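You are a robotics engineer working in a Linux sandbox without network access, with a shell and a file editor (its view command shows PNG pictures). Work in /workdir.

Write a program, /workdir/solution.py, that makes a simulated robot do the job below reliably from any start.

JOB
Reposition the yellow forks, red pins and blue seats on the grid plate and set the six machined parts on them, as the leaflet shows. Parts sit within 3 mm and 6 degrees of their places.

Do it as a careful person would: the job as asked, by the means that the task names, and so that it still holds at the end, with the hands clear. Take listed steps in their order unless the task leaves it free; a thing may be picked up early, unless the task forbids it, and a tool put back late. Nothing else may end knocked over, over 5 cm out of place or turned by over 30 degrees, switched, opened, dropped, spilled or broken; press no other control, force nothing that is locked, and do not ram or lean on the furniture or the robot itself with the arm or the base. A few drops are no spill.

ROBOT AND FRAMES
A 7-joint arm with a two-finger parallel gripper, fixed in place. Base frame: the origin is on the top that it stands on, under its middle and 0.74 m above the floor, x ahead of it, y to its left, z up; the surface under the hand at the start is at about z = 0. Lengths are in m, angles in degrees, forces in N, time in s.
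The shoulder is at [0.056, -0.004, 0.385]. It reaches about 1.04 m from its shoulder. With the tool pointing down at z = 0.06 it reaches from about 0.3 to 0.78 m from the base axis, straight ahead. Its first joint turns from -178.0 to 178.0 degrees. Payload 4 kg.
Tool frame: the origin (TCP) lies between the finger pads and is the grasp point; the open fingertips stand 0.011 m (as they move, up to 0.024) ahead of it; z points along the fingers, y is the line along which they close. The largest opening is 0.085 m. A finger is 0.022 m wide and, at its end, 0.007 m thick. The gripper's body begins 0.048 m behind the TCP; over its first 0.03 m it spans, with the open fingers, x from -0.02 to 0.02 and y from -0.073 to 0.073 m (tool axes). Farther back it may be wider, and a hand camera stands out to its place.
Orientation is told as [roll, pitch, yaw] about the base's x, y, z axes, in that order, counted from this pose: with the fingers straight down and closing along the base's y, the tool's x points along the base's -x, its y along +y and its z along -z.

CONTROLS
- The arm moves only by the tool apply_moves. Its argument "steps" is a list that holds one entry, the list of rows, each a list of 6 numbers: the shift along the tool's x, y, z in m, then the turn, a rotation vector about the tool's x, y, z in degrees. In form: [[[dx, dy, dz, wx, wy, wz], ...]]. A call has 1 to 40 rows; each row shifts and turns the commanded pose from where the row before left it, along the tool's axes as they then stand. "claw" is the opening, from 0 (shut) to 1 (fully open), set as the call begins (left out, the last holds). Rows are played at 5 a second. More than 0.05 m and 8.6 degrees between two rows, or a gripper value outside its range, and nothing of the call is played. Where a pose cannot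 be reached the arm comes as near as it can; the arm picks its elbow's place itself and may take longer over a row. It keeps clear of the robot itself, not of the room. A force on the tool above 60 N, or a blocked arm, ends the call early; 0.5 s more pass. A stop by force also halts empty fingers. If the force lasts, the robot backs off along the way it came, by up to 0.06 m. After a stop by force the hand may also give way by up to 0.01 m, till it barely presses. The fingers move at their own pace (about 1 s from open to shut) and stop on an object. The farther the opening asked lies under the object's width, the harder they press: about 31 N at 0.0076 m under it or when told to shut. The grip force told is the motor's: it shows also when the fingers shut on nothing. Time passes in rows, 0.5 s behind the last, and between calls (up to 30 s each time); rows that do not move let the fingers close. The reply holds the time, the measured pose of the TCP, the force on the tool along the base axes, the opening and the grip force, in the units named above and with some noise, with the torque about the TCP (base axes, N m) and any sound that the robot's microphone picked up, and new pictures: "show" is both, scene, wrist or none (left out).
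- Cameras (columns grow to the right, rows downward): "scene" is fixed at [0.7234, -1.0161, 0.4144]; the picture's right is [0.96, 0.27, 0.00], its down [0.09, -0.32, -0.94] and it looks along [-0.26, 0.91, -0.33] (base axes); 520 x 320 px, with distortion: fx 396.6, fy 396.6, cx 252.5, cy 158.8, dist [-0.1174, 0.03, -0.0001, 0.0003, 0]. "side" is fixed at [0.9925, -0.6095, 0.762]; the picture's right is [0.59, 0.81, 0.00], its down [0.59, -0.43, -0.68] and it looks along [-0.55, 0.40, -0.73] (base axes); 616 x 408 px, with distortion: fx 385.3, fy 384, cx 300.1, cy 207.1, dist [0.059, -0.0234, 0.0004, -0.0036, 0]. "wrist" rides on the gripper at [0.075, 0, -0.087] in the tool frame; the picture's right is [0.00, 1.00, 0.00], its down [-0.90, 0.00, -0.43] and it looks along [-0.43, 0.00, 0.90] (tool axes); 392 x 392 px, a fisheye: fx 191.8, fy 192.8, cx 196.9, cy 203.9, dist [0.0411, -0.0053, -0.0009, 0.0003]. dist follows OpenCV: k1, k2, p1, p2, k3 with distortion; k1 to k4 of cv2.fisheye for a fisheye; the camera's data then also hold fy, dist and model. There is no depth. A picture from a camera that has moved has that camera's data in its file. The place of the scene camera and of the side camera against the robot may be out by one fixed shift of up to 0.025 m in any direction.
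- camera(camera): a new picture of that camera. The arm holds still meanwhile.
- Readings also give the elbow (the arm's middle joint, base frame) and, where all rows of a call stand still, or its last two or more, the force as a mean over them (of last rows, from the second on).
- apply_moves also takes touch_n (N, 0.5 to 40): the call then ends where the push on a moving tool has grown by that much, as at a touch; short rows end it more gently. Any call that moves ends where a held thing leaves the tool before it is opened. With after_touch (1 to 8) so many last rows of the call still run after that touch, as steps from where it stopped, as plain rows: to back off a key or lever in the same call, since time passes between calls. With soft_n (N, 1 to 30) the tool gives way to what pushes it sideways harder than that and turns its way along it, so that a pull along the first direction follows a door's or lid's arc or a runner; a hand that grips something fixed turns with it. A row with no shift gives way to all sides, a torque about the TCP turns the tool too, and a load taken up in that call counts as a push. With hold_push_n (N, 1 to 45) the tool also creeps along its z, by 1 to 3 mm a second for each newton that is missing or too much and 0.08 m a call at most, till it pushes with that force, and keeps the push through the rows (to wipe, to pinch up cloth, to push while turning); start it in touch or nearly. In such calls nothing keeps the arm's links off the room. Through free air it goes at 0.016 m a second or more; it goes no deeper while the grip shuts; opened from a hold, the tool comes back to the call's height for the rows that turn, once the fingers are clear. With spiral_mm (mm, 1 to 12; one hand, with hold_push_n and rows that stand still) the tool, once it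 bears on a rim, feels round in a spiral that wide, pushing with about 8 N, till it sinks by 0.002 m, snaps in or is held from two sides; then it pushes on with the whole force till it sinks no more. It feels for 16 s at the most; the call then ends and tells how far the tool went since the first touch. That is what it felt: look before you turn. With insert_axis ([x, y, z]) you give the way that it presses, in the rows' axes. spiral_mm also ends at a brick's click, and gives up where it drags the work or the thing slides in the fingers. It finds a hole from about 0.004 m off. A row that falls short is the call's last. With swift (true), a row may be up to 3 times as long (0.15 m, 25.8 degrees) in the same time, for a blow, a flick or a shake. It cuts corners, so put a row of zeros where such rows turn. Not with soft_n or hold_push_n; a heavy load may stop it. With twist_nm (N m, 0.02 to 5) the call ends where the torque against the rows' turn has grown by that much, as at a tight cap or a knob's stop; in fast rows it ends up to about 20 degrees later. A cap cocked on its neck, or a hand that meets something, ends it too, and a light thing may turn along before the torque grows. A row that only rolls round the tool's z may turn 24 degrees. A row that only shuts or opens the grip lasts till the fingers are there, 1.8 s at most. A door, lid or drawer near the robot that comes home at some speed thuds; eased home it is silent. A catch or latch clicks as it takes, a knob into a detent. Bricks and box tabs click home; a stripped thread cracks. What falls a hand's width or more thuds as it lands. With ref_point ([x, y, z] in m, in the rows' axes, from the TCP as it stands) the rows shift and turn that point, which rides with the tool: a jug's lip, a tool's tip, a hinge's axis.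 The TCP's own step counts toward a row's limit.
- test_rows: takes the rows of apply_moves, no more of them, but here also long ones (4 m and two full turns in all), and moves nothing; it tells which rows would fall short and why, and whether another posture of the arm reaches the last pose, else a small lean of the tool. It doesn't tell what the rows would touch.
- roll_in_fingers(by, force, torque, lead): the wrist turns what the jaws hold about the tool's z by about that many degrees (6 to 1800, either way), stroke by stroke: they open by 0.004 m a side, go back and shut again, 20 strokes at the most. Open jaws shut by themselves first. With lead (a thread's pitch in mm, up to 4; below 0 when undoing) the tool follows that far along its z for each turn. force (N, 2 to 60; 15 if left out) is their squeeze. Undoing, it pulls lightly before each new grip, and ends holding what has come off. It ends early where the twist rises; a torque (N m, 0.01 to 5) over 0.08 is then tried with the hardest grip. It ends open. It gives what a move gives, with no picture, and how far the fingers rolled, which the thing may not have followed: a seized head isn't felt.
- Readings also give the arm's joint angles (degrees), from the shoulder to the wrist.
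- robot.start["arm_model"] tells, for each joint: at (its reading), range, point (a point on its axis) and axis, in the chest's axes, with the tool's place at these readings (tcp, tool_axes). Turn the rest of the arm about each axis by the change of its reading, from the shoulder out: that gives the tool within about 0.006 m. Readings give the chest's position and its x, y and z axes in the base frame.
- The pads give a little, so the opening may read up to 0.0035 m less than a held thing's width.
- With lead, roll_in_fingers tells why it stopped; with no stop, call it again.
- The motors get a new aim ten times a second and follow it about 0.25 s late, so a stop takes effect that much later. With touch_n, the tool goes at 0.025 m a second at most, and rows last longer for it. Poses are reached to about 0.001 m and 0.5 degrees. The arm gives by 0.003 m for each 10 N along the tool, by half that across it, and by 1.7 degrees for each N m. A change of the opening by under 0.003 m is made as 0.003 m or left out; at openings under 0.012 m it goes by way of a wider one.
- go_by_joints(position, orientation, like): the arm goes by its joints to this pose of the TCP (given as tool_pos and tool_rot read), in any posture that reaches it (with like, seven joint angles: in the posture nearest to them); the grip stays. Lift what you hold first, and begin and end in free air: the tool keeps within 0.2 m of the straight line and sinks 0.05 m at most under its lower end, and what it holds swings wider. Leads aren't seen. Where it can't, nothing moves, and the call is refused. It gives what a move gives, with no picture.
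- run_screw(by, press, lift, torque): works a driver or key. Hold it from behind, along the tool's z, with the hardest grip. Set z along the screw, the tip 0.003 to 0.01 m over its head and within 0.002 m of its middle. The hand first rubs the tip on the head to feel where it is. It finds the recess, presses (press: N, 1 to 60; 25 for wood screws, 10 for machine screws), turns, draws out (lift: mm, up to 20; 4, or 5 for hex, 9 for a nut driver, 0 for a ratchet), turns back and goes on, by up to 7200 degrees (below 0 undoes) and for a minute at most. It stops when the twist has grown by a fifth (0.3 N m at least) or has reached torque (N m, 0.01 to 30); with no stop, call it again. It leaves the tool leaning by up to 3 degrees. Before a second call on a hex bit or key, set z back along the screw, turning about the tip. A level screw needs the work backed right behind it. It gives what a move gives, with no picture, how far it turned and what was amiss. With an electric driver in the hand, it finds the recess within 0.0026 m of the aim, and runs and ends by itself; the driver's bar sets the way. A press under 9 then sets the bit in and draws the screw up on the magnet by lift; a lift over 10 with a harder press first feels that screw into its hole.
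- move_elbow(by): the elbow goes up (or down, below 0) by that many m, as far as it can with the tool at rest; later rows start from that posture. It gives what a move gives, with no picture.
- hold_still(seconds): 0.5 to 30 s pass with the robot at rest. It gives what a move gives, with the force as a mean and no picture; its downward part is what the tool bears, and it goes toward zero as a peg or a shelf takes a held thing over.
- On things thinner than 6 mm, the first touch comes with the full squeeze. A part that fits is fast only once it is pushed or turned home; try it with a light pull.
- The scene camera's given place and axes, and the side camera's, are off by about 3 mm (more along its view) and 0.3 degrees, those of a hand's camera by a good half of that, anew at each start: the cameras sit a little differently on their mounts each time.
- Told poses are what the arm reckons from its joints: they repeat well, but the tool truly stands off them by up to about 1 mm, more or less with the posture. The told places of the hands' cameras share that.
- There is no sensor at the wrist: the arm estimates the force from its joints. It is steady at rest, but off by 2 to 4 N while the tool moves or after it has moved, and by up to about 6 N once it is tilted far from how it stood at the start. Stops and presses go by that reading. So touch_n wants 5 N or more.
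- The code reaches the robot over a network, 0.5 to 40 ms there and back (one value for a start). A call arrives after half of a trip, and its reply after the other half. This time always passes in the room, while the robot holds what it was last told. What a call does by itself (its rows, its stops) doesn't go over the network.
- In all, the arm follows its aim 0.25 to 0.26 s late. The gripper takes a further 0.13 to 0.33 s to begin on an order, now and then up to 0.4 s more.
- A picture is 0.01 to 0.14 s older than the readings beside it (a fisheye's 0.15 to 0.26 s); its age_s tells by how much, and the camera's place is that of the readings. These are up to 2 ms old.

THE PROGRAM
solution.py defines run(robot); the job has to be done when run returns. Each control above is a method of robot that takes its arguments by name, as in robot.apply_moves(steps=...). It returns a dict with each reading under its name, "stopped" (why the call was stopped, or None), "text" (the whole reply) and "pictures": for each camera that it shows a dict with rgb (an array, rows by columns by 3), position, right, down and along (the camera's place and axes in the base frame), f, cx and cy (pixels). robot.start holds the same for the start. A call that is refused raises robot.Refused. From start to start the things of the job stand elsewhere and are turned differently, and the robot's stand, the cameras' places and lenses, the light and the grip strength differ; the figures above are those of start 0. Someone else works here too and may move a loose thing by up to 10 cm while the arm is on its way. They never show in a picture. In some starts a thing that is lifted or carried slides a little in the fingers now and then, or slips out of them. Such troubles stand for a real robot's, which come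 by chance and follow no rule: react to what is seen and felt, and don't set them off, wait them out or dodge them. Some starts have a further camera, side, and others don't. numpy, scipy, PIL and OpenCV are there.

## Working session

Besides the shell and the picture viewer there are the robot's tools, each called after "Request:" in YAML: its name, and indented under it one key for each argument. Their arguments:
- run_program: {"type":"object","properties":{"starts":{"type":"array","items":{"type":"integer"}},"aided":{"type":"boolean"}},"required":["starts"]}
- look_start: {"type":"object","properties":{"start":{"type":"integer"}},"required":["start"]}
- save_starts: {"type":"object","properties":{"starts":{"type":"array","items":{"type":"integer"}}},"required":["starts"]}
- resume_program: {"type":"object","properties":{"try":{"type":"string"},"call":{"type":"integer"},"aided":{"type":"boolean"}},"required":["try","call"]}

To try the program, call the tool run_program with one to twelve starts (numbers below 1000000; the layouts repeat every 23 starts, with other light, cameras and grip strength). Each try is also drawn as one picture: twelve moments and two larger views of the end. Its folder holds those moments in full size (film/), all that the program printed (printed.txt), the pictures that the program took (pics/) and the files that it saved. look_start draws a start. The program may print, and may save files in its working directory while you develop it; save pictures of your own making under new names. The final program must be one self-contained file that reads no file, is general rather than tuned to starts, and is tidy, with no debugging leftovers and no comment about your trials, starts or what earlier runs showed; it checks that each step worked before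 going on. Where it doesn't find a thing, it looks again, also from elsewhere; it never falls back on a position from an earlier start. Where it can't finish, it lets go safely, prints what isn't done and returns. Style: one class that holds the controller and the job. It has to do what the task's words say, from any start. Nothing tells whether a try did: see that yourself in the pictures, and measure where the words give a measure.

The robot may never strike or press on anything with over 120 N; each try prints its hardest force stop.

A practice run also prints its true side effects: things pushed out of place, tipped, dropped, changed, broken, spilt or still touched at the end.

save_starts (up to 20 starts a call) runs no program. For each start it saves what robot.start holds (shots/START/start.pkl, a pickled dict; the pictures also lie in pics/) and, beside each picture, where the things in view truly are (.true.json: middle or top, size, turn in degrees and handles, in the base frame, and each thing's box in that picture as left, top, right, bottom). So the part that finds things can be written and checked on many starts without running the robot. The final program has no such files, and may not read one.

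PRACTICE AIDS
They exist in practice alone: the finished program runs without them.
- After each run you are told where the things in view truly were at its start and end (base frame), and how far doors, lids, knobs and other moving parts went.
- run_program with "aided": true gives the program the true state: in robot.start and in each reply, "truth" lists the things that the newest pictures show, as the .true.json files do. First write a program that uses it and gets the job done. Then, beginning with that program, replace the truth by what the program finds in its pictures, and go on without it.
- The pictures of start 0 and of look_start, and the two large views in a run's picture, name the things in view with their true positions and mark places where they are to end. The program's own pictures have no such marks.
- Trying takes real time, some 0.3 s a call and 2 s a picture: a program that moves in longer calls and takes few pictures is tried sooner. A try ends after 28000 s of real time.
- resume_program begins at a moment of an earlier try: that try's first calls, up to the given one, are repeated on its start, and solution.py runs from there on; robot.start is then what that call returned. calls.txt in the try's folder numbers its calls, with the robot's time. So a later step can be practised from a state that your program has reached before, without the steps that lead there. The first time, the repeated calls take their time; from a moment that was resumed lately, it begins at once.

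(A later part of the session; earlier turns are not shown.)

View /workdir/v/a.png

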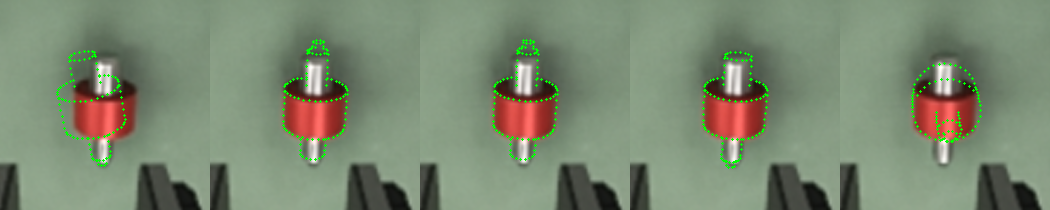

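```bash
cd /workdir && cmp solution.py cache/solution_045.py && echo same; cat src/f_find.py
```

```text
same
# ---------------------------------------------------------------- finding things

COUNTS = {"fork": 2, "shaft": 1, "seat": 3, "pin": 4, "brass bush": 1, "tie bar": 1, "nylon bush": 1,
          "pillow block": 1, "steel bush": 1}
ROUND = ("pin", "seat", "brass bush", "steel bush", "nylon bush")
# The usual ways to lie and those that a thing can be left in, as roll and pitch.
LYING = {"fork": [(roll, 0) for roll in (0, 8, -8, -56, -66, -90, 56, 66, 113)] + [(0, 90), (0, -90)],
         "pin": [(0, 0), (90, 0)], "seat": [(0, 0), (43, 0), (90, 0), (180, 0)], "shaft": [(0, 0)],
         "pillow block": [(0, 0), (90, 0), (180, 0), (0, 125)], "tie bar": [(0, 0), (90, 0), (0, 90)],
         **{bush: [(0, 0), (84, 0), (180, 0)] for bush in ROUND[2:]}}
STABLE = {"fork": [(-90, 0), (113, 0)], "pin": [(90, 0)], "seat": [(90, 0)], "shaft": [(0, 0)],
          "tie bar": [(0, 0), (0, 90)], "pillow block": [(0, 0), (90, 0)],
          **dict.fromkeys(ROUND[2:], [(0, 0), (84, 0)])}
PEGGED, SHANK, PERCH = ("fork", "pin", "seat"), 13 * MM, 16 * MM
MATES = [{"pin", "pillow block"}, {"pin", "tie bar"}] + [{"seat", bush} for bush in ROUND[2:]]
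LEAFLET_WIDTH, LEAFLET_HEIGHT, LEAFLET_SLOPE = 0.42, 0.27, 2.0
BENCH = np.array([[-0.68, -0.41], [0.68, 0.40]])
BENCH_PARTS = [(0, 0), (0.35, 0.15), (0.3, -0.2), (0, -0.25), (-0.3, -0.2), (-0.35, 0.15), (-0.56, 0.26), (-0.56, 0),
               (-0.56, -0.26), (0.56, -0.26), (0.56, 0), (0.56, 0.26), (0.12, 0.05), (-0.12, 0.05)]


def make_thing(kind, shape, T, quality=0.0, merit=0.0):
    """A thing at a pose.  lead tells how sure it is which of its ends is which."""
    return Record(kind=kind, shape=shape, T=T, quality=quality, merit=merit, lead=1.0, felt_home=False)


def white_balance(views, plate):
    """The colour cast of the camera, from the grey plate."""
    points = carry(plate, HOLES[:23] + [PITCH / 2, 0, 0])
    colours = np.concatenate([sample(v.rgb.astype(np.float32), project(v, points))[in_sight(v, points)] for v in views])
    return np.exp(np.median(np.log(colours + 4) - np.log(colours + 4).mean(1, keepdims=True), 0))


def find_leaflet(views, plate):
    """The pose of the middle of the leaflet's foot: the line where the bench stops showing."""
    along = np.arange(-0.4, 0.4, 4 * MM)
    behind = np.arange(0.135, 0.32, MM)
    best, foot = -1, None
    for angle in np.arange(-21, 21.1, 0.75):
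        frame = plate @ pose(turn(Z, angle), -PLATE_TOP * Z)
        grid = carry(frame, level_grid(along, behind, 0))
        bench = np.max([sample(v.maps["bench"] * v.usable, project(v, grid)) for v in views], 0)
        step = (bench[:-8] + bench[2:-6] - bench[6:-2] - bench[8:]) / 2
        fit = cv2.blur(step, (round(LEAFLET_WIDTH / (4 * MM)), 1), borderType=cv2.BORDER_CONSTANT)
        _, top, _, (i, j) = cv2.minMaxLoc(fit)
        if top > best:
            best, foot = top, frame @ pose(p=[along[i], behind[j + 4], 0])
    return foot if best > 0.3 else None


def has_shifted(leaflet, views):
    """Whether the views show the bench where the leaflet's foot should hide it."""
    strip = carry(leaflet, level_grid(np.linspace(-0.45, 0.45, 40) * LEAFLET_WIDTH, np.array([12 * MM]), 0))
    return np.max([sample(v.maps["bench"] * v.usable, project(v, strip)) for v in views], 0, initial=0).mean() > 0.2


def wall_heights(points, plate, leaflet):
    """How high the leaflet and the bench's back stand over the points."""
    local = carry(inverse(leaflet), points)
    lean = np.minimum(local[..., 1] * LEAFLET_SLOPE + 6 * MM, LEAFLET_HEIGHT)
    under = (abs(local[..., 0]) < LEAFLET_WIDTH / 2 + 8 * MM) & (local[..., 1] > -MM)
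    return np.where(carry(inverse(plate), points)[..., 1] > BENCH[1, 1], 1.0, lean * under).astype(np.float32)


def weigh(view, plate, leaflet):
    """Adds to the view, for each colour, what each pixel says for a thing being there and how much it counts."""
    view.plate, pixels = plate, np.mgrid[:view.rgb.shape[1], :view.rgb.shape[0]].T
    ground = on_level(view, pixels, 0)
    low, top = (carry(inverse(plate), p)[..., :2] for p in (ground, on_level(view, pixels, PLATE_TOP)))
    over = [np.all(abs(p) < PLATE_HALF + 4 * MM, -1) for p in (low, top)]
    face = np.all(abs(top) < PLATE_HALF - 24 * MM, -1)
    hole = np.linalg.norm((top + HOLES[0, :2] + PITCH / 2) % PITCH - PITCH / 2, axis=-1) < 11 * MM
    bench = np.all((low > BENCH[0]) & (low < BENCH[1]), -1) & (wall_heights(ground, plate, leaflet) == 0)
    bench &= ~over[0] & ~over[1] & (stand_distance(ground) > 0.01)
    grey = view.image.mean(2)
    bare = face & ~hole & (view.usable * view.maps["metal"] > 0.5)
    filled = np.clip(np.where(bare, grey, local_mean(grey, bare, 10)), 0, 255).astype(np.uint8)
    usual = np.where(face, cv2.medianBlur(filled, 51), local_mean(grey, view.maps["bench"], 25))
    level = view.level = np.log((grey + 6) / (usual + 6))
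    odd = np.where(face, soft(abs(level), 0.15, 0.15), 1) * view.maps["metal"]
    # Steel may be as grey as the plate, but it is never as even.
    slope = np.hypot(*np.gradient(cv2.GaussianBlur(np.log(grey + 12), (0, 0), 0.7)))
    plain = cv2.erode((view.maps["metal"] > 0.5).astype(np.uint8) & ~hole & face, np.ones((5, 5), np.uint8))
    rough = soft(cv2.GaussianBlur(np.minimum(slope, 0.15) * plain, (0, 0), 1.8), 0.04, 0.03) * view.maps["metal"]
    counts = view.usable * (bench + 0.6 * (face & ~hole))
    corner = np.linalg.norm(top - RED_CORNER[:2], axis=-1) < 22 * MM
    says = {"red": (view.maps["red"], view.usable * ~corner), "blue": (view.maps["blue"], view.usable),
            "yellow": (view.maps["yellow"], view.usable), "brass": (view.maps["brass"], view.usable),
            "black": (odd * (1 - soft(level, -0.35, 0.3)), counts),
            "metal": (np.maximum(odd * soft(level, -0.6, 0.3), rough), counts)}
    view.evidence = {colour: np.dstack([share * weight, weight]).astype(np.float32)
                     for colour, (share, weight) in says.items()}


def colour_share(views, colour, points):
    """How much the views agree that the points have the colour."""
    total = np.zeros(points.shape[:-1] + (2,), np.float32) + [0.04, 0.2]
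    for view in views:
        near = 0.1 / np.sum((points - view.T[:3, 3]) ** 2, -1, keepdims=True)
        total += sample(view.evidence[colour], project(view, points)) * np.minimum(near, 3)
    return total[..., 0] / total[..., 1]


def apart_from(views, things, colour):
    """Copies of the views in which those of the things that have the colour say nothing about it."""
    copies = []
    for view in views:
        free = np.ones(view.rgb.shape[:2] + (1,), np.uint8)
        for thing in (t for t in things if t.shape.colour == colour):
            pixels = project(view, carry(thing.T, thing.shape.skin))
            cv2.fillConvexPoly(free, cv2.convexHull(np.round(pixels).astype(np.int32)), 0)
        copies.append(Record(**{**vars(view), "evidence": {colour: view.evidence[colour] * free}}))
    return copies


def colour_spots(views, colour, middle, reach):
    """Places within reach of a point where something of the colour seems to be."""
    xs, ys = (np.arange(m - reach, m + reach, 5 * MM) for m in middle[:2])
    share = np.max([colour_share(views, colour, level_grid(xs, ys, z)) for z in (0.012, 0.025, 0.038, 0.055)], 0)
    share = cv2.GaussianBlur(share, (0, 0), 1.2)
    peak = (share == cv2.dilate(share, np.ones((9, 9), np.uint8))) & (share > 0.3)
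    return level_grid(xs, ys, 0)[peak][np.argsort(-share[peak])[:14]]


def up_in(kind, roll, pitch):
    """Which way is up in the frame of a thing that lies so, with all the ways that come to the same."""
    return symmetries(kind, 1)[:, :3, :3] @ (turn(Y, pitch) @ turn(X, roll))[2]


def leanings(kind):
    """Rolls and pitches, evenly spread, that come near to every way in which the thing could be propped up."""
    lies = list(LYING[kind])
    ups = np.concatenate([up_in(kind, *lie) for lie in lies])
    for pitch, roll in itertools.product(sorted(range(-90, 91, 6), key=abs), range(0, 360, 6)):
        up = (turn(Y, pitch) @ turn(X, roll))[2]
        if angle_between(ups, up).min() > 19:
            lies.append((roll, pitch))
            ups = np.r_[ups, up_in(kind, roll, pitch)]
    return lies


def resting(kind, shape, lies):
    """The thing at the origin in each of these ways and at every heading, with points in it and round it."""
    ways = []
    for roll, pitch in lies:
        R = turn(Y, pitch) @ turn(X, roll)
        at = shape.skin @ R.T
        T = pose(R, -np.r_[(R @ shape.middle)[:2], at[:, 2].min()])
        at, inner = carry(T, shape.skin), carry(T, shape.inner)
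        if shape.colour == "metal":
            inner = np.array([[*p[:2], at[np.hypot(*(at - p)[:, :2].T) < 6 * MM, 2].max() - MM] for p in inner])
        ring = np.c_[arc(0, 0, 1, 0, 360, 25)[:-1], np.zeros(24)]
        outer = at[np.argmax(at @ ring.T, 0)] + ring * 6 * MM
        level = roll % 180 == pitch == 0
        spins = pose(turn(Z, np.arange(0, 360 if kind == "fork" or not level else 1 if kind in ROUND else 180, 15)))
        usual = roll == pitch == 0 or kind == "fork" and pitch == 0 or kind in ("pin", "seat") and roll == 90
        ways.append(Record(T=spins @ T, inner=carry(spins, inner), outer=carry(spins, outer),
                           upright=roll == pitch == 0, odd=0 if usual else 0.12))
    return ways


def guesses(kind, shape, views, spot, plate, propped, perched):
    """The likeliest poses of the thing near a spot, going by colour alone.  If perched, it may lie on other things."""
    cell, size = 3 * MM, 2 * np.linalg.norm(shape.skin - shape.middle, axis=1).max()
    slack = int(max(np.ptp(shape.skin, axis=0).max() * 0.3, 12 * MM) / cell)
    half = slack + int((size / 2 + 12 * MM) / cell)
    side = np.arange(-half, half + 1) * cell
    volume = np.stack([colour_share(views, shape.colour, level_grid(side, side, z * cell) + spot)
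                       for z in range(int((size + PLATE_TOP + PERCH * perched) / cell) + 3)])
    strides = np.array([1, len(side), len(side) ** 2])
    shifts = level_grid(*[np.arange(-slack, slack + 1)] * 2, 0).reshape(-1, 3)
    local = abs(carry(inverse(plate), spot + shifts * cell)[:, :2]) - PLATE_HALF
    on_plate = local.max(1) < 0
    found = []
    for way in shape.leanings if propped else shape.ways:
        sunk = way.upright and kind in PEGGED
        for level in [0, PLATE_TOP] + [PLATE_TOP - SHANK] * sunk + [PLATE_TOP + PERCH] * perched:
            places = shifts[on_plate if level else local.max(1) > -0.02 * (propped or kind == "fork")]
            if len(places):
                starts = (places + [half, half, 0]).astype(int) @ strides
                cells = (np.round((p + level * Z) / cell).astype(int) @ strides for p in (way.inner, way.outer))
                inner, outer = (volume.ravel()[starts[:, None, None] + c].mean(2) for c in cells)
                score = inner - 0.6 * outer - way.odd
                i, j = np.unravel_index(np.argmax(score), score.shape)
                found.append((score[i, j], shifted(way.T[j], spot + places[i] * cell + level * Z)))
    return sorted(found, key=lambda f: -f[0])


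def best_views(views, point, count=3):
    """The views that show a point best."""
    seeing = [v for v in views if sample(v.usable, project(v, point[None]))[0] > 0.5]
    return sorted(seeing, key=lambda v: np.linalg.norm(v.T[:3, 3] - point) ** 2 / (v.T[2, 3] - point[2]))[:count]


def too_bright(view, thing):
    """Whether so much of the picture is burnt out that a pale thing may be there without showing."""
    return thing.shape.colour == "metal" and np.mean(view.rgb.min(2) > 245) > 0.18


def overlap(thing, other):
    """Whether one thing would be inside another that it doesn't fit into."""
    depth = depth_in(other.shape, carry(inverse(other.T) @ thing.T, thing.shape.skin)).max()
    return depth > 3 * MM and {thing.kind, other.kind} not in MATES or \
        np.linalg.norm(carry(thing.T, thing.shape.middle) - carry(other.T, other.shape.middle)) < 15 * MM


def touching(thing, other):
    a, b = (carry(t.T, t.shape.skin) for t in (thing, other))
    return np.linalg.norm(a[:, None] - b, axis=-1).min() < 8 * MM


def can_rest(thing, others, plate, leaflet):
    """Whether the thing is not under the leaflet, and either lies squarely or has something to lean on."""
    skin = carry(thing.T, thing.shape.skin)
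    under = wall_heights(skin, plate, leaflet) > skin[:, 2]
    over = np.all(abs(carry(inverse(plate), skin)[:, :2]) < PLATE_HALF + 5 * MM, 1)
    leans = under.any() or over.any() and (thing.kind in PEGGED or not over.all()) \
        or stand_distance(skin).min() < 8 * MM or any(touching(thing, other) for other in others)
    return under.mean() < 0.3 and (leans or settled(thing.kind, thing.shape, thing.T) is not None)


def mean_shift(shape, A, B):
    """How far, on the whole, a thing moves from one pose to another."""
    return np.linalg.norm(carry(A, shape.skin) - carry(B, shape.skin), axis=1).mean()


def turned_round(shape, T):
    """The pose of a round thing that lies or leans with its ends the other way round."""
    middle = pose(p=carry(T, shape.inner.mean(0) * Z))
    return middle @ pose(turn(Z if abs(T[2, 2]) < 0.2 else np.cross(T[:3, 2], Z), 180)) @ inverse(middle) @ T


def seen_on(shape, T, points, views, value):
    """The mean, over the views, of value(view) at those of the thing's points that show."""
    points = carry(T, points)
    values = np.concatenate([sample(value(v).astype(np.float32), project(v, points))
                             [in_sight(v, points) & ~hidden(shape, T, points, v.T[:3, 3])] for v in views])
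    return values.sum() / (len(values) + 5)


def right_stuff(thing, views):
    """What speaks for a bush being of its kind: nylon is white, steel mirrors the bench."""
    if thing.kind not in ("nylon bush", "steel bush"):
        return 0.0
    wall, ends = (np.concatenate([np.c_[disc(r), np.full(36, z)] for z in heights]) * MM
                  for r, heights in ((14, (10, 18)), (11, (0, 38.6))))
    white = (seen_on(thing.shape, thing.T, wall, views, lambda v: soft(v.maps["metal"] + v.level, 0.2, 0.8) - 0.5)
             + seen_on(thing.shape, thing.T, ends, views, lambda v: soft(v.level, 0.35, 0.3) - 0.5))
    return white * (0.4 if thing.kind == "nylon bush" else -0.4)


def settled(kind, shape, T):
    """The pose near T in which the thing rests squarely on the bench, on the plate or in a hole, or None."""
    ups = np.concatenate([up_in(kind, *lie) for lie in (STABLE[kind] + [(0, 0)] if kind == "fork" else LYING[kind])])
    up = T[:3, :3] @ ups[np.argmax(ups @ T[2, :3])]
    middle = pose(p=carry(T, shape.middle))
    T = middle @ pose(turn(np.cross(up, Z), angle_between(up, Z))) @ inverse(middle) @ T
    levels = [0, PLATE_TOP]
    if kind in PEGGED and T[2, 2] > 0.9:
        levels = [PLATE_TOP - SHANK] + levels * (kind != "fork")
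    gaps = np.array(levels) - carry(T, shape.edges[:, 0])[:, 2].min()
    gap = gaps[np.argmin(abs(gaps))]
    return shifted(T, gap * Z) if angle_between(up, Z) < (5 if kind == "fork" else 12) and abs(gap) < 3.5 * MM else None


def ends_agree(shape, T, views):
    """From -1 to 1: how far the views show steel where the thing's bare ends should be."""
    return seen_on(shape, T, shape.bare[::8], views, lambda v: v.maps["metal"] - v.maps[shape.colour])


def fitted(kind, shape, T, views, reach=4, others=()):
    """The thing as it lies near the pose T, with the merit of its edges and details."""
    tilt = 8 if kind == "fork" else 2
    T, quality = fit_pose(shape, T, views, (5, 5, 1, tilt, tilt, 10), reach=reach, others=others)
    square = settled(kind, shape, T)
    if square is not None:
        square, fit = fit_pose(shape, square, views, (3, 3, 0.02, 0.02, 0.02, 3), reach=2, others=others)
        if fit > quality - (0.15 if kind == "fork" else 0.3):
            T, quality = square, max(fit, quality)
    return make_thing(kind, shape, T, quality, quality + ends_agree(shape, T, views) / 4)


def steel_seen(thing, view):
    """By how much (cm2) the steel outweighs the rest where the view should show the thing's bare ends."""
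    points, eye = carry(thing.T, thing.shape.bare), view.T[:3, 3]
    points = points[in_sight(view, points) & ~hidden(thing.shape, thing.T, points, eye)]
    size = 1.2 * MM * view.f[0] / np.linalg.norm(eye - thing.T[:3, 3])
    pixels = np.unique(np.round(project(view, points) / size), axis=0) * size
    return (2 * sample(view.maps["metal"], pixels) - 1).sum() * 0.12 ** 2


def fitted_either_way(kind, shape, T, views, reach, others, lead=0.0):
    """As fitted, but a round thing that lies or leans is also tried with its ends the other way round.

    lead is how far earlier views favoured the present way.
    """
    fit = fitted(kind, shape, T, views, reach, others)
    if kind in ROUND and abs(fit.T[2, 2]) < 0.96:
        rival = fitted(kind, shape, turned_round(shape, fit.T), views, reach, others)
        gain = fit.merit - rival.merit + 0.7 * np.mean([steel_seen(fit, v) - steel_seen(rival, v) for v in views])
        lead += gain * min(0.17 / np.linalg.norm((views[0].T - fit.T)[:3, 3]), 1)
        fit = fit if lead >= 0 else rival
        fit.lead = min(abs(lead), 1)
    return fit


def candidates(kind, shape, views, spot, plate, others, propped=False):
    """What the thing's pose may be near a spot, if it lies in a usual way or if it is propped up anyhow."""
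    views = best_views(views, spot + 0.025 * Z, 4)
    perched = propped and any(np.hypot(*(T[:3, 3] - spot)[:2]) < 0.05 for _, T in others)
    options = guesses(kind, shape, views, spot, plate, propped, perched) if views else []
    found = []
    for score, T in options[:8 if propped or kind == "fork" else 3]:
        if score > max(0.25, options[0][0] - 0.22):
            if propped:
                T = fit_pose(shape, T, views[:3], (5, 5, 3, 10, 10, 10), others=others)[0]
            fit = fitted_either_way(kind, shape, T, views[:3], 4 if len(views) > 1 else 6, others)
            fit.colour = score + right_stuff(fit, views[:3]) - 0.08 * propped
            if fit.quality > (0.42 if propped else 0.3):
                found.append(fit)
    return found


def recognise(shapes, wanted, known, views, plate, leaflet, middle, reach):
    """Finds the wanted things (a list of kinds) within reach of a point, apart from the known ones."""
    found, few = [], len(wanted) < 5
    for kinds in (("pin", "seat", "fork"), ("shaft",), ("brass bush",), ("tie bar", "pillow block"), ROUND[3:]):
        options = []
        for kind in sorted(set(kinds) & set(wanted)):
            colour = shapes[kind].colour
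            rest = apart_from(views, known + found, colour) if few else views
            for spot in colour_spots(rest, colour, middle, reach):
                taken = any(np.hypot(*(carry(t.T, t.shape.inner) - spot)[:, :2].T).min() < 12 * MM
                            for t in known + found if not few or t.shape.colour == colour)
                if not taken and wall_heights(spot, plate, leaflet) < 0.02:
                    others = [(t.shape, t.T) for t in known if np.linalg.norm(t.T[:3, 3] - spot) < 0.1]
                    for propped in (False, True)[:1 + few]:
                        options += candidates(kind, shapes[kind], rest, spot, plate, others, propped)
        for option in sorted(options, key=lambda o: -o.merit - o.colour):
            needed = sum(t.kind == option.kind for t in found) < wanted.count(option.kind)
            if needed and option.merit + option.colour > 0.8 and not any(overlap(option, t) for t in known + found) \
                    and (not few or can_rest(option, known + found, plate, leaflet)):
                found.append(option)
    return found
```

```bash
cd /workdir && cat src/k_ctl.py
```

```text
# ---------------------------------------------------------------- the robot

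SETTLE = 4  # rows of rest before a picture, which is older than the readings beside it
OVER_LEAFLET = LEAFLET_HEIGHT + 0.07


class Trouble(Exception):
    """A step that did not come off."""


class FixtureSetter:
    """The controller and the job."""

    def __init__(self, robot):
        self.robot = robot
        self.reading = robot.start
        self.shapes = make_shapes()
        self.mount = np.eye(4)
        self.white = np.ones(3)
        self.plate = None
        self.floor = np.zeros(MAP_SIZE, np.float32)
        self.walls = np.zeros(MAP_SIZE, np.float32)
        self.leaflet = None
        self.things = []
        self.lost = []
        self.held = None
        self.grasp = None
        self.gripped = None
        self.picked = None
        self.camera = carry(inverse(self.tool), robot.start["pictures"]["wrist"]["position"])
        self.bans = []
        self.last = None
        self.studied = np.zeros(3)
        self.steps = [[make_place(*row) for row in step] for step in STEPS]
        self.places = sum(self.steps, [])

    # -- moving

    @property
    def tool(self):
        R = Rotation.from_euler("xyz", self.reading["tool_rot"], degrees=True).as_matrix() @ DOWN
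        return pose(R, self.reading["tool_pos"])

    @property
    def opening(self):
        return self.reading["gripper_width"]

    @property
    def joints(self):
        return np.array(self.reading["joint angles"], float)

    def note(self, reading):
        """Keeps a reading, and notices when the held thing slips."""
        before, self.reading = self.opening, reading
        if self.held is not None and (before - self.opening > 4 * MM or "left the tool" in str(reading["stopped"])):
            raise Trouble(f"the {self.held.kind} slipped")

    def glide(self, goals, step=0.04, rest=0, **options):
        """Moves straight through the poses.  Tells whether it got to the end unstopped."""
        rows, T = [], self.tool
        for goal in goals:
            shift, spin = goal[:3, 3] - T[:3, 3], rotation_vector(T[:3, :3].T @ goal[:3, :3])
            count = int(max(np.linalg.norm(shift) / step, np.degrees(np.linalg.norm(spin)) / 8)) + 1
            for k in range(count):
                R = T[:3, :3] @ Rotation.from_rotvec(spin * k / count).as_matrix()
                rows.append(np.r_[R.T @ shift / count, np.degrees(spin) / count].tolist())
            T = goal
        rows += [[0.0] * 6] * rest
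        for k in range(0, len(rows), 40):
            self.note(self.robot.apply_moves(steps=[rows[k:k + 40]], **options))
            if self.reading["stopped"]:
                return False
        return True

    def open_to(self, width):
        self.glide([], rest=1, claw=float(np.clip(width / MAX_OPENING, 0, 1)))

    def room(self, without=(), extra=()):
        solids = [carry(t.T, t.shape.solid) for t in self.things if t is not self.held
                  and not any(t is other for other in without)]
        return make_room(self.floor, self.walls, solids + list(extra))

    def load_points(self):
        """Points on the hand and on what it holds, in the tool frame."""
        points = hand_points(self.opening)[::2]
        return points if self.held is None else np.r_[points, carry(self.grasp, self.held.shape.skin)]

    def posture(self):
        """The present posture, as it would be with the elbow straight up."""
        both = postures(self.tool)[0][0]
        return both[np.argmin(abs(both - self.joints).sum(1))]

    def go_by_joints(self, q):
        T = forward(q)[0]
        angles = Rotation.from_matrix(T[:3, :3] @ DOWN).as_euler("xyz", degrees=True)
        self.note(self.robot.go_by_joints(position=T[:3, 3].tolist(), orientation=angles.tolist(), like=q.tolist()))
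        if self.reading["stopped"]:
            self.glide([shifted(self.tool, 0.05 * Z)], step=0.02)
            raise Trouble("the arm was stopped on its way")

    def swing(self, qa, qb, splits=3):
        """Goes by the joints from one posture to another, in parts that keep near a straight line."""
        path = forward(np.linspace(qa, qb, 21))[0][:, :3, 3]
        direct = np.linalg.norm(path - np.linspace(path[0], path[-1], 21), axis=1).max() < 0.15
        if not splits or direct and path[:, 2].min() > min(path[0, 2], path[-1, 2]) - 0.035:
            try:
                return self.go_by_joints(qb)
            except self.robot.Refused:
                if not splits:
                    raise Trouble("the arm refused a move") from None
        self.swing(qa, (qa + qb) / 2, splits - 1)
        self.swing((qa + qb) / 2, qb, splits - 1)

    def come_forward(self):
        """If the hand is behind the plate, brings it up over the leaflet and away from the bench's back."""
        behind = carry(inverse(self.plate), self.tool[:3, 3])[1] - PLATE_HALF[1]
        if behind > 0.05:
            top = raised(self.tool, OVER_LEAFLET)
            self.glide([top, shifted(top, -behind * self.plate[:3, 1])], step=0.03)

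    def retreat(self):
        """Gets the arm out of a tight spot: up, and round toward the plate."""
        here, room, points = self.tool, self.room(), self.load_points()
        swing = np.clip(wrap(heading(self.plate[:3, 3]) - heading(here[:3, 3])), -20, 20)
        out = unit(here[:3, 3] * [1, 1, 0]) * np.clip(0.55 - np.hypot(*here[:2, 3]), -0.08, 0.08)
        share = np.linspace(0, 1, 9)
        for rise in (0.02, 0.06, 0.12, 0.2, 0.3):
            path = pose(turn(Z, swing * share)) @ shifted(here, rise * Z + share[:, None] * out)
            if crowding(room, carry(path, points)).max() < 2:
                self.glide(path[::4], step=0.02)
                return
        self.come_forward()

    def route_from_above(self, top, ends, **options):
        """Rises to a pose, or farther, till there is a way by the joints from wherever the arm has put its elbow."""
        room, points = self.room(), self.load_points()
        for rise in (0.004, 0.04, 0.09, None, None):
            if rise is None:
                self.retreat()
            elif rise < 0.01 or top[2, 3] < 0.5:
                self.glide([shifted(top, rise * Z)], **options)
            if stops := find_route(room, points, [(0, self.joints)], ends):
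                return stops
        raise Trouble("no clear way for the arm")

    def travel(self, goal, **options):
        """Rises, goes over to above the goal and comes down to it."""
        room, points, now = self.room(), self.load_points(), self.posture()
        starts = [(cost, q) for cost, q, _ in ways_off(self.tool, room, points) if abs(q - now).max() < 100]
        ends = [(cost, q) for cost, q, sure in ways_off(goal, room, points) if sure]
        if not ends:
            raise Trouble("no clear way for the arm")
        stops = np.array(find_route(room, points, starts, ends) or [self.joints])
        # In rows the arm swings its elbow out as it likes, so only short and simple ways are gone in rows.
        rolled = abs(np.diff([self.joints, *stops], axis=0))[:, ::2].sum(0).max()
        if len(stops) == 2 and rolled < 28 and abs(stops[:, 5]).min() > 14:
            between = np.linspace(*stops, 2 + int(abs(stops[1] - stops[0]).max() / 12))
            self.glide([*forward(between)[0], goal], rest=SETTLE, **options)
        else:
            stops = self.route_from_above(forward(stops[0])[0] if len(stops) > 1 else self.tool, ends, **options)
            for a, b in zip(stops, stops[1:]):
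                self.swing(a, b)
            self.glide([goal], rest=SETTLE)
        if not self.is_at(goal, 8 * MM, 3):
            raise Trouble("the arm did not get where it should")

    def is_at(self, goal, distance, degrees):
        return np.linalg.norm((goal - self.tool)[:3, 3]) < distance and twist(goal, self.tool) < degrees

    # -- looking

    def picture(self):
        shot = self.robot.camera(camera="wrist")["pictures"]["wrist"]
        view = make_view(shot, self.mount, self.tool, self.opening)
        classify(view, self.white)
        if self.leaflet is not None:
            weigh(view, self.plate, self.leaflet)
        return view

    def squared(self, view):
        """The view, moved so that the plate's holes in it lie where they belong."""
        view.T = self.plate @ inverse(plate_as_seen(view, self.plate)) @ view.T
        return view

    def look_at(self, target, distance, side=None, unlike=()):
        """Takes a picture of a point, from as straight above as is handy.

        side is the heading that the camera should have; unlike are views that
        this one should differ from.
        """
        eyes = target - SLANTS[:, :, 2] * distance
        R = SLANTS @ turn(Y, 8)
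        goals = pose(R, eyes - R @ self.camera)
        q, strain = postures(goals)
        room = self.room()
        cost = strain + abs(q - self.posture()).max(2) / 90 + arm_crowding(room, q) / 2
        cost = cost.min(1) + (angle_between(SLANTS[:, :, 2], -Z) / 25) ** 2
        if side is not None:
            cost += (wrap(heading(R[:, :, 0]) - side) / 50) ** 2
        for view in unlike:
            cost += 6 * np.clip(1 - angle_between(view.T[:3, 3] - target, eyes - target) / 30, 0, 1)
        sight = np.linspace(eyes, target + 0.05 * Z, 30, axis=1)
        cost += 5 * ((room.tops[map_cells(sight)] > sight[..., 2]) | (stand_distance(sight) <= 0)).any(1)
        points = self.load_points()
        usable = [k for k in np.argsort(cost)[:150] if np.isfinite(cost[k])]
        at = carry(goals[usable], points)
        clear = (room.transit[map_cells(at)] < at[..., 2]).all(1) & (stand_distance(at).min(1, initial=1) > 0.02)
        for k in np.array(usable, int)[clear][:3]:
            try:
                self.travel(goals[k])
                return self.picture()
            except Trouble:
                continue
        return None

    def look_for_plate(self):
        """Looks for the plate from high up and straight ahead, where the hand is clear of all that isn't known yet."""
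        top = raised(self.tool, OVER_LEAFLET)
        self.glide([top, pose(top[:3, :3], [0.5, 0, top[2, 3]])], step=0.03)
        for x, (y, yaw) in itertools.product((0.5, 0.4, 0.58), ((0.1, 90), (0, 180), (-0.1, -90))):
            goal = pose(turn(Z, yaw) @ DOWN, [x, y, OVER_LEAFLET + 0.05])
            self.swing(self.joints, postures(goal)[0][0, 0])
            self.glide([goal], rest=SETTLE)
            if (plate := find_plate([self.picture()])) is not None:
                return plate
        raise Trouble("the plate was not found")

    def find_the_plate(self):
        """Finds the plate and, from it, where the bench ends."""
        pictures = self.robot.start["pictures"]
        plates = (find_plate([make_view(pictures[name])]) for name in ("wrist", "side", "scene") if name in pictures)
        plate = next((T for T in plates if T is not None), None)
        self.set_plate(self.look_for_plate() if plate is None else plate)
        behind = carry(inverse(self.plate), map_grid())[..., 1] - PLATE_HALF[1]
        self.walls = np.select([behind > 0.27, behind > 0.05], [1.0, np.minimum(0.09 + 2 * (behind - 0.05), 0.28)],
                               0.09).astype(np.float32)
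        self.come_forward()

    def set_plate(self, plate):
        self.plate = plate
        local = (map_grid() - plate[:3, 3]) @ plate[:3, :3]
        self.floor = (np.all(abs(local[..., :2]) < PLATE_HALF, -1) * PLATE_TOP).astype(np.float32)

    def survey(self):
        """Pictures the whole bench from above."""
        spots = [(0, 0.03, 0), (0.33, 0.08, -90), (0.33, -0.2, -90), (0, -0.22, -90), (-0.33, -0.2, 90),
                 (-0.33, 0.08, 90), (0, 0.05, 180)]
        views = []
        for x, y, side in spots:
            target = carry(self.plate, [x, y, -PLATE_TOP])
            while stand_distance(target + 0.08 * Z) < 0.06:
                target[:2] += unit(target[:2] - PLATFORM.mean(0)[:2]) * 0.01
            views.append(self.look_at(target, 0.33, heading(self.plate[:3, 0]) + side))
        return [view for view in views if view is not None]

    def measure_plate(self, views):
        """Measures the plate and the camera's mount in the views; while these leave a doubt, it adds more."""
        for spot in (RED_CORNER, -RED_CORNER, 0 * Z) * 2:
            if (plate := find_plate(views)) is not None:
                plate, self.mount = calibrate(views, plate)
                return self.set_plate(plate)
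            view = self.look_at(carry(self.plate, spot * 0.7), 0.3, unlike=views)
            views += [] if view is None else [view]
        raise Trouble("the plate could not be measured")

    def take_stock(self):
        """Measures the plate, the camera, the leaflet and every thing on the bench."""
        self.find_the_plate()
        views = self.survey()
        self.measure_plate(views)
        self.white = white_balance(views, self.plate)
        for view in views:
            view.T = view.told @ self.mount
            classify(view, self.white)
        self.measure_leaflet(views)
        self.walls = wall_heights(map_grid(), self.plate, self.leaflet)
        self.discover(views, self.plate[:3, 3], 0.62)

    def measure_leaflet(self, views):
        leaflet = find_leaflet(views, self.plate)
        self.leaflet = self.leaflet if leaflet is None else leaflet
        if self.leaflet is None:
            raise Trouble("the leaflet was not found")
        for view in views:
            weigh(view, self.plate, self.leaflet)

    def missing(self):
        return [kind for kind, count in COUNTS.items() for _ in range(count - sum(t.kind == kind for t in self.things))]

    def recall(self, hopes, views, least):
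        """Adds to the known things those missing ones that the views show where they are hoped to be."""
        for thing in hopes:
            near = self.clear_views(thing, views) if thing.kind in self.missing() else []
            if len(near) > 1:
                fit, second = sorted((self.refit(thing, [view]) for view in near), key=lambda fit: -fit.quality)[:2]
                placed = self.is_placed(fit)
                agreed = placed and self.is_placed(second) or mean_shift(fit.shape, fit.T, second.T) < 4 * MM
                if agreed and second.quality > 0.8 * least and fit.quality > least + 0.2 * (not placed) \
                        and self.has_room(fit):
                    self.things.append(fit)

    def discover(self, views, middle, reach):
        """Adds to the known things those missing ones that the views show near a point, and what these cover."""
        parts = {t.kind for t in self.lost} - set(PEGGED)
        self.recall(self.lost[::-1] + [self.as_placed(p) for p in self.places if p.kind in parts], views, 0.42)
        phantoms = [t for t in self.lost if self.times_lost(t) > 3]
        self.things += recognise(self.shapes, self.missing(), self.things + phantoms, views, self.plate,
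                                 self.leaflet, middle, reach)
        for thing in self.lost:
            if thing.kind in PEGGED and thing.kind in self.missing() and self.is_placed(thing) \
                    and self.has_room(thing) and any(touching(thing, t) for t in self.things if t.kind not in PEGGED):
                self.things.append(make_thing(thing.kind, thing.shape, thing.T))

    def has_room(self, fit, instead=None):
        """Whether a thing can be where a fit puts it, for all the other things."""
        return not any(overlap(fit, t) for t in self.things
                       if t is not instead and (t.kind == fit.kind or not self.is_placed(t)))

    def clear_views(self, thing, views):
        """Those of the views that show the thing from near by, with little in front of it."""
        points, clear = carry(thing.T, thing.shape.inner), []
        around, others = self.neighbours(thing, 0.36), self.neighbours(thing)
        points = points[points[:, 2] >= np.percentile(points[:, 2], 35)]
        if self.is_placed(thing):
            views = [view for view in views if not too_bright(view, thing)]
        for view in best_views(views, points.mean(0)):
            eye = view.T[:3, 3]
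            covered = np.any([~in_sight(view, points)] + [hidden(*other, points, eye) for other in around], 0)
            if np.linalg.norm(eye - points.mean(0)) < 0.36 and covered.mean() < 0.25 \
                    and visible_edges(thing.shape, thing.T, view, others)[2].sum() > 20:
                clear.append(view)
        return clear

    def review(self, views):
        """Forgets the things that the views show to be gone from where they were, and lists them."""
        seen = [(thing, self.clear_views(thing, views)) for thing in self.things if self.times_lost(thing) < 2]
        gone = [thing for thing, near in seen if near and self.refit(thing, near, 4).quality < 0.2]
        for thing in gone:
            self.forget(thing)
        return gone

    def forget(self, thing):
        self.things = [t for t in self.things if t is not thing]
        self.lost.append(thing)

    def times_lost(self, thing):
        """How often such a thing was given up right where this one is."""
        return sum(t.kind == thing.kind and np.linalg.norm((t.T - thing.T)[:3, 3]) < 4 * MM for t in self.lost)

    def search(self, spot, views=(), widely=True):
        """Looks for missing things round a spot from several sides, then, if widely, over the whole bench."""
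        views = list(views)
        self.walls = np.maximum(self.walls, 0.08)
        try:
            for distance in (0.24, 0.24, 0.32, 0.32):
                view = self.look_at(spot * [1, 1, 0] + PLATE_TOP * Z, distance, unlike=views)
                views += [] if view is None else [self.squared(view)]
                if len(views) > 1:
                    self.review(views)
                    self.discover(views, spot, distance * 0.8)
                if not self.missing():
                    break
            if self.missing() and widely or has_shifted(self.leaflet, views):
                overview = self.survey()
                if has_shifted(self.leaflet, overview):
                    self.measure_leaflet(overview)
                self.review(overview)
                self.discover(overview, self.plate[:3, 3], 0.78)
                self.recall([self.as_placed(place) for place in self.places], views + overview, 0.3)
        finally:
            self.walls = wall_heights(map_grid(), self.plate, self.leaflet)

    def comb_bench(self, kind):
        """Searches one part of the bench after another.  Tells whether a thing of the kind turned up."""
        before = self.missing().count(kind)
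        for k, (x, y) in enumerate(BENCH_PARTS):
            self.search(carry(self.plate, [x, y, 0]), widely=k % 5 == 0)
            if self.missing().count(kind) < before:
                return True
        return False

    def find_anew(self, thing, views=()):
        self.forget(thing)
        self.search(carry(thing.T, thing.shape.middle), views)

    def as_placed(self, place):
        return make_thing(place.kind, self.shapes[place.kind], self.plate @ place.on_plate)

    def neighbours(self, thing, reach=0.12):
        return [(t.shape, t.T) for t in self.things if t is not thing and t is not self.held
                and np.linalg.norm((t.T - thing.T)[:3, 3]) < reach]

    def refit(self, thing, views, reach=6, anew=False):
        """The thing as the views show it near where it was, or right on its place if that suits them as well.

        With anew, all the other ways in which it could lie there are tried too.
        """
        kind, shape, others = thing.kind, thing.shape, self.neighbours(thing)
        best = fitted_either_way(kind, shape, thing.T, views, reach, others, thing.lead)
        if anew:
            rivals = candidates(kind, shape, views, carry(thing.T, shape.middle) * [1, 1, 0], self.plate, others)
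            best = max([best] + [fit for fit in rivals if fit.merit > best.merit + 0.08 and self.has_room(fit, thing)],
                       key=lambda fit: fit.merit)
        for place in self.places:
            if self.sits(thing, place, 3) or self.sits(best, place, 3):
                goals = self.plate @ place.on_plate @ symmetries(kind)
                goal = goals[np.argmin(twist(goals, thing.T))]
                loose = (1, 1, 0.02, 15 if kind == "shaft" else 0.02, 0.02, 1)
                T, quality = fit_pose(shape, goal, views, loose, self.plate[:3, :3], 4, others=others)
                seated = make_thing(kind, shape, T, quality)
                if quality > best.quality - 0.15 and self.sits(seated, place, 1.5):
                    seated.T = T if kind == "shaft" else goal
                    return seated
        return best

    def confirm(self, thing, view):
        """Measures the thing anew in a close view.  If it isn't there, it is searched for.

        A thing that was felt to go onto its place counts as there if the view can't tell.
        """
        if thing.felt_home and too_bright(view, thing):
            return True
        fit = self.refit(thing, [view], anew=not self.is_placed(thing))
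        if fit.quality > (0.33 if mean_shift(thing.shape, thing.T, fit.T) < 3.5 * MM or self.is_placed(fit) else 0.48):
            thing.T, thing.lead = fit.T, fit.lead
            return True
        self.find_anew(thing, [view])
        return False
```

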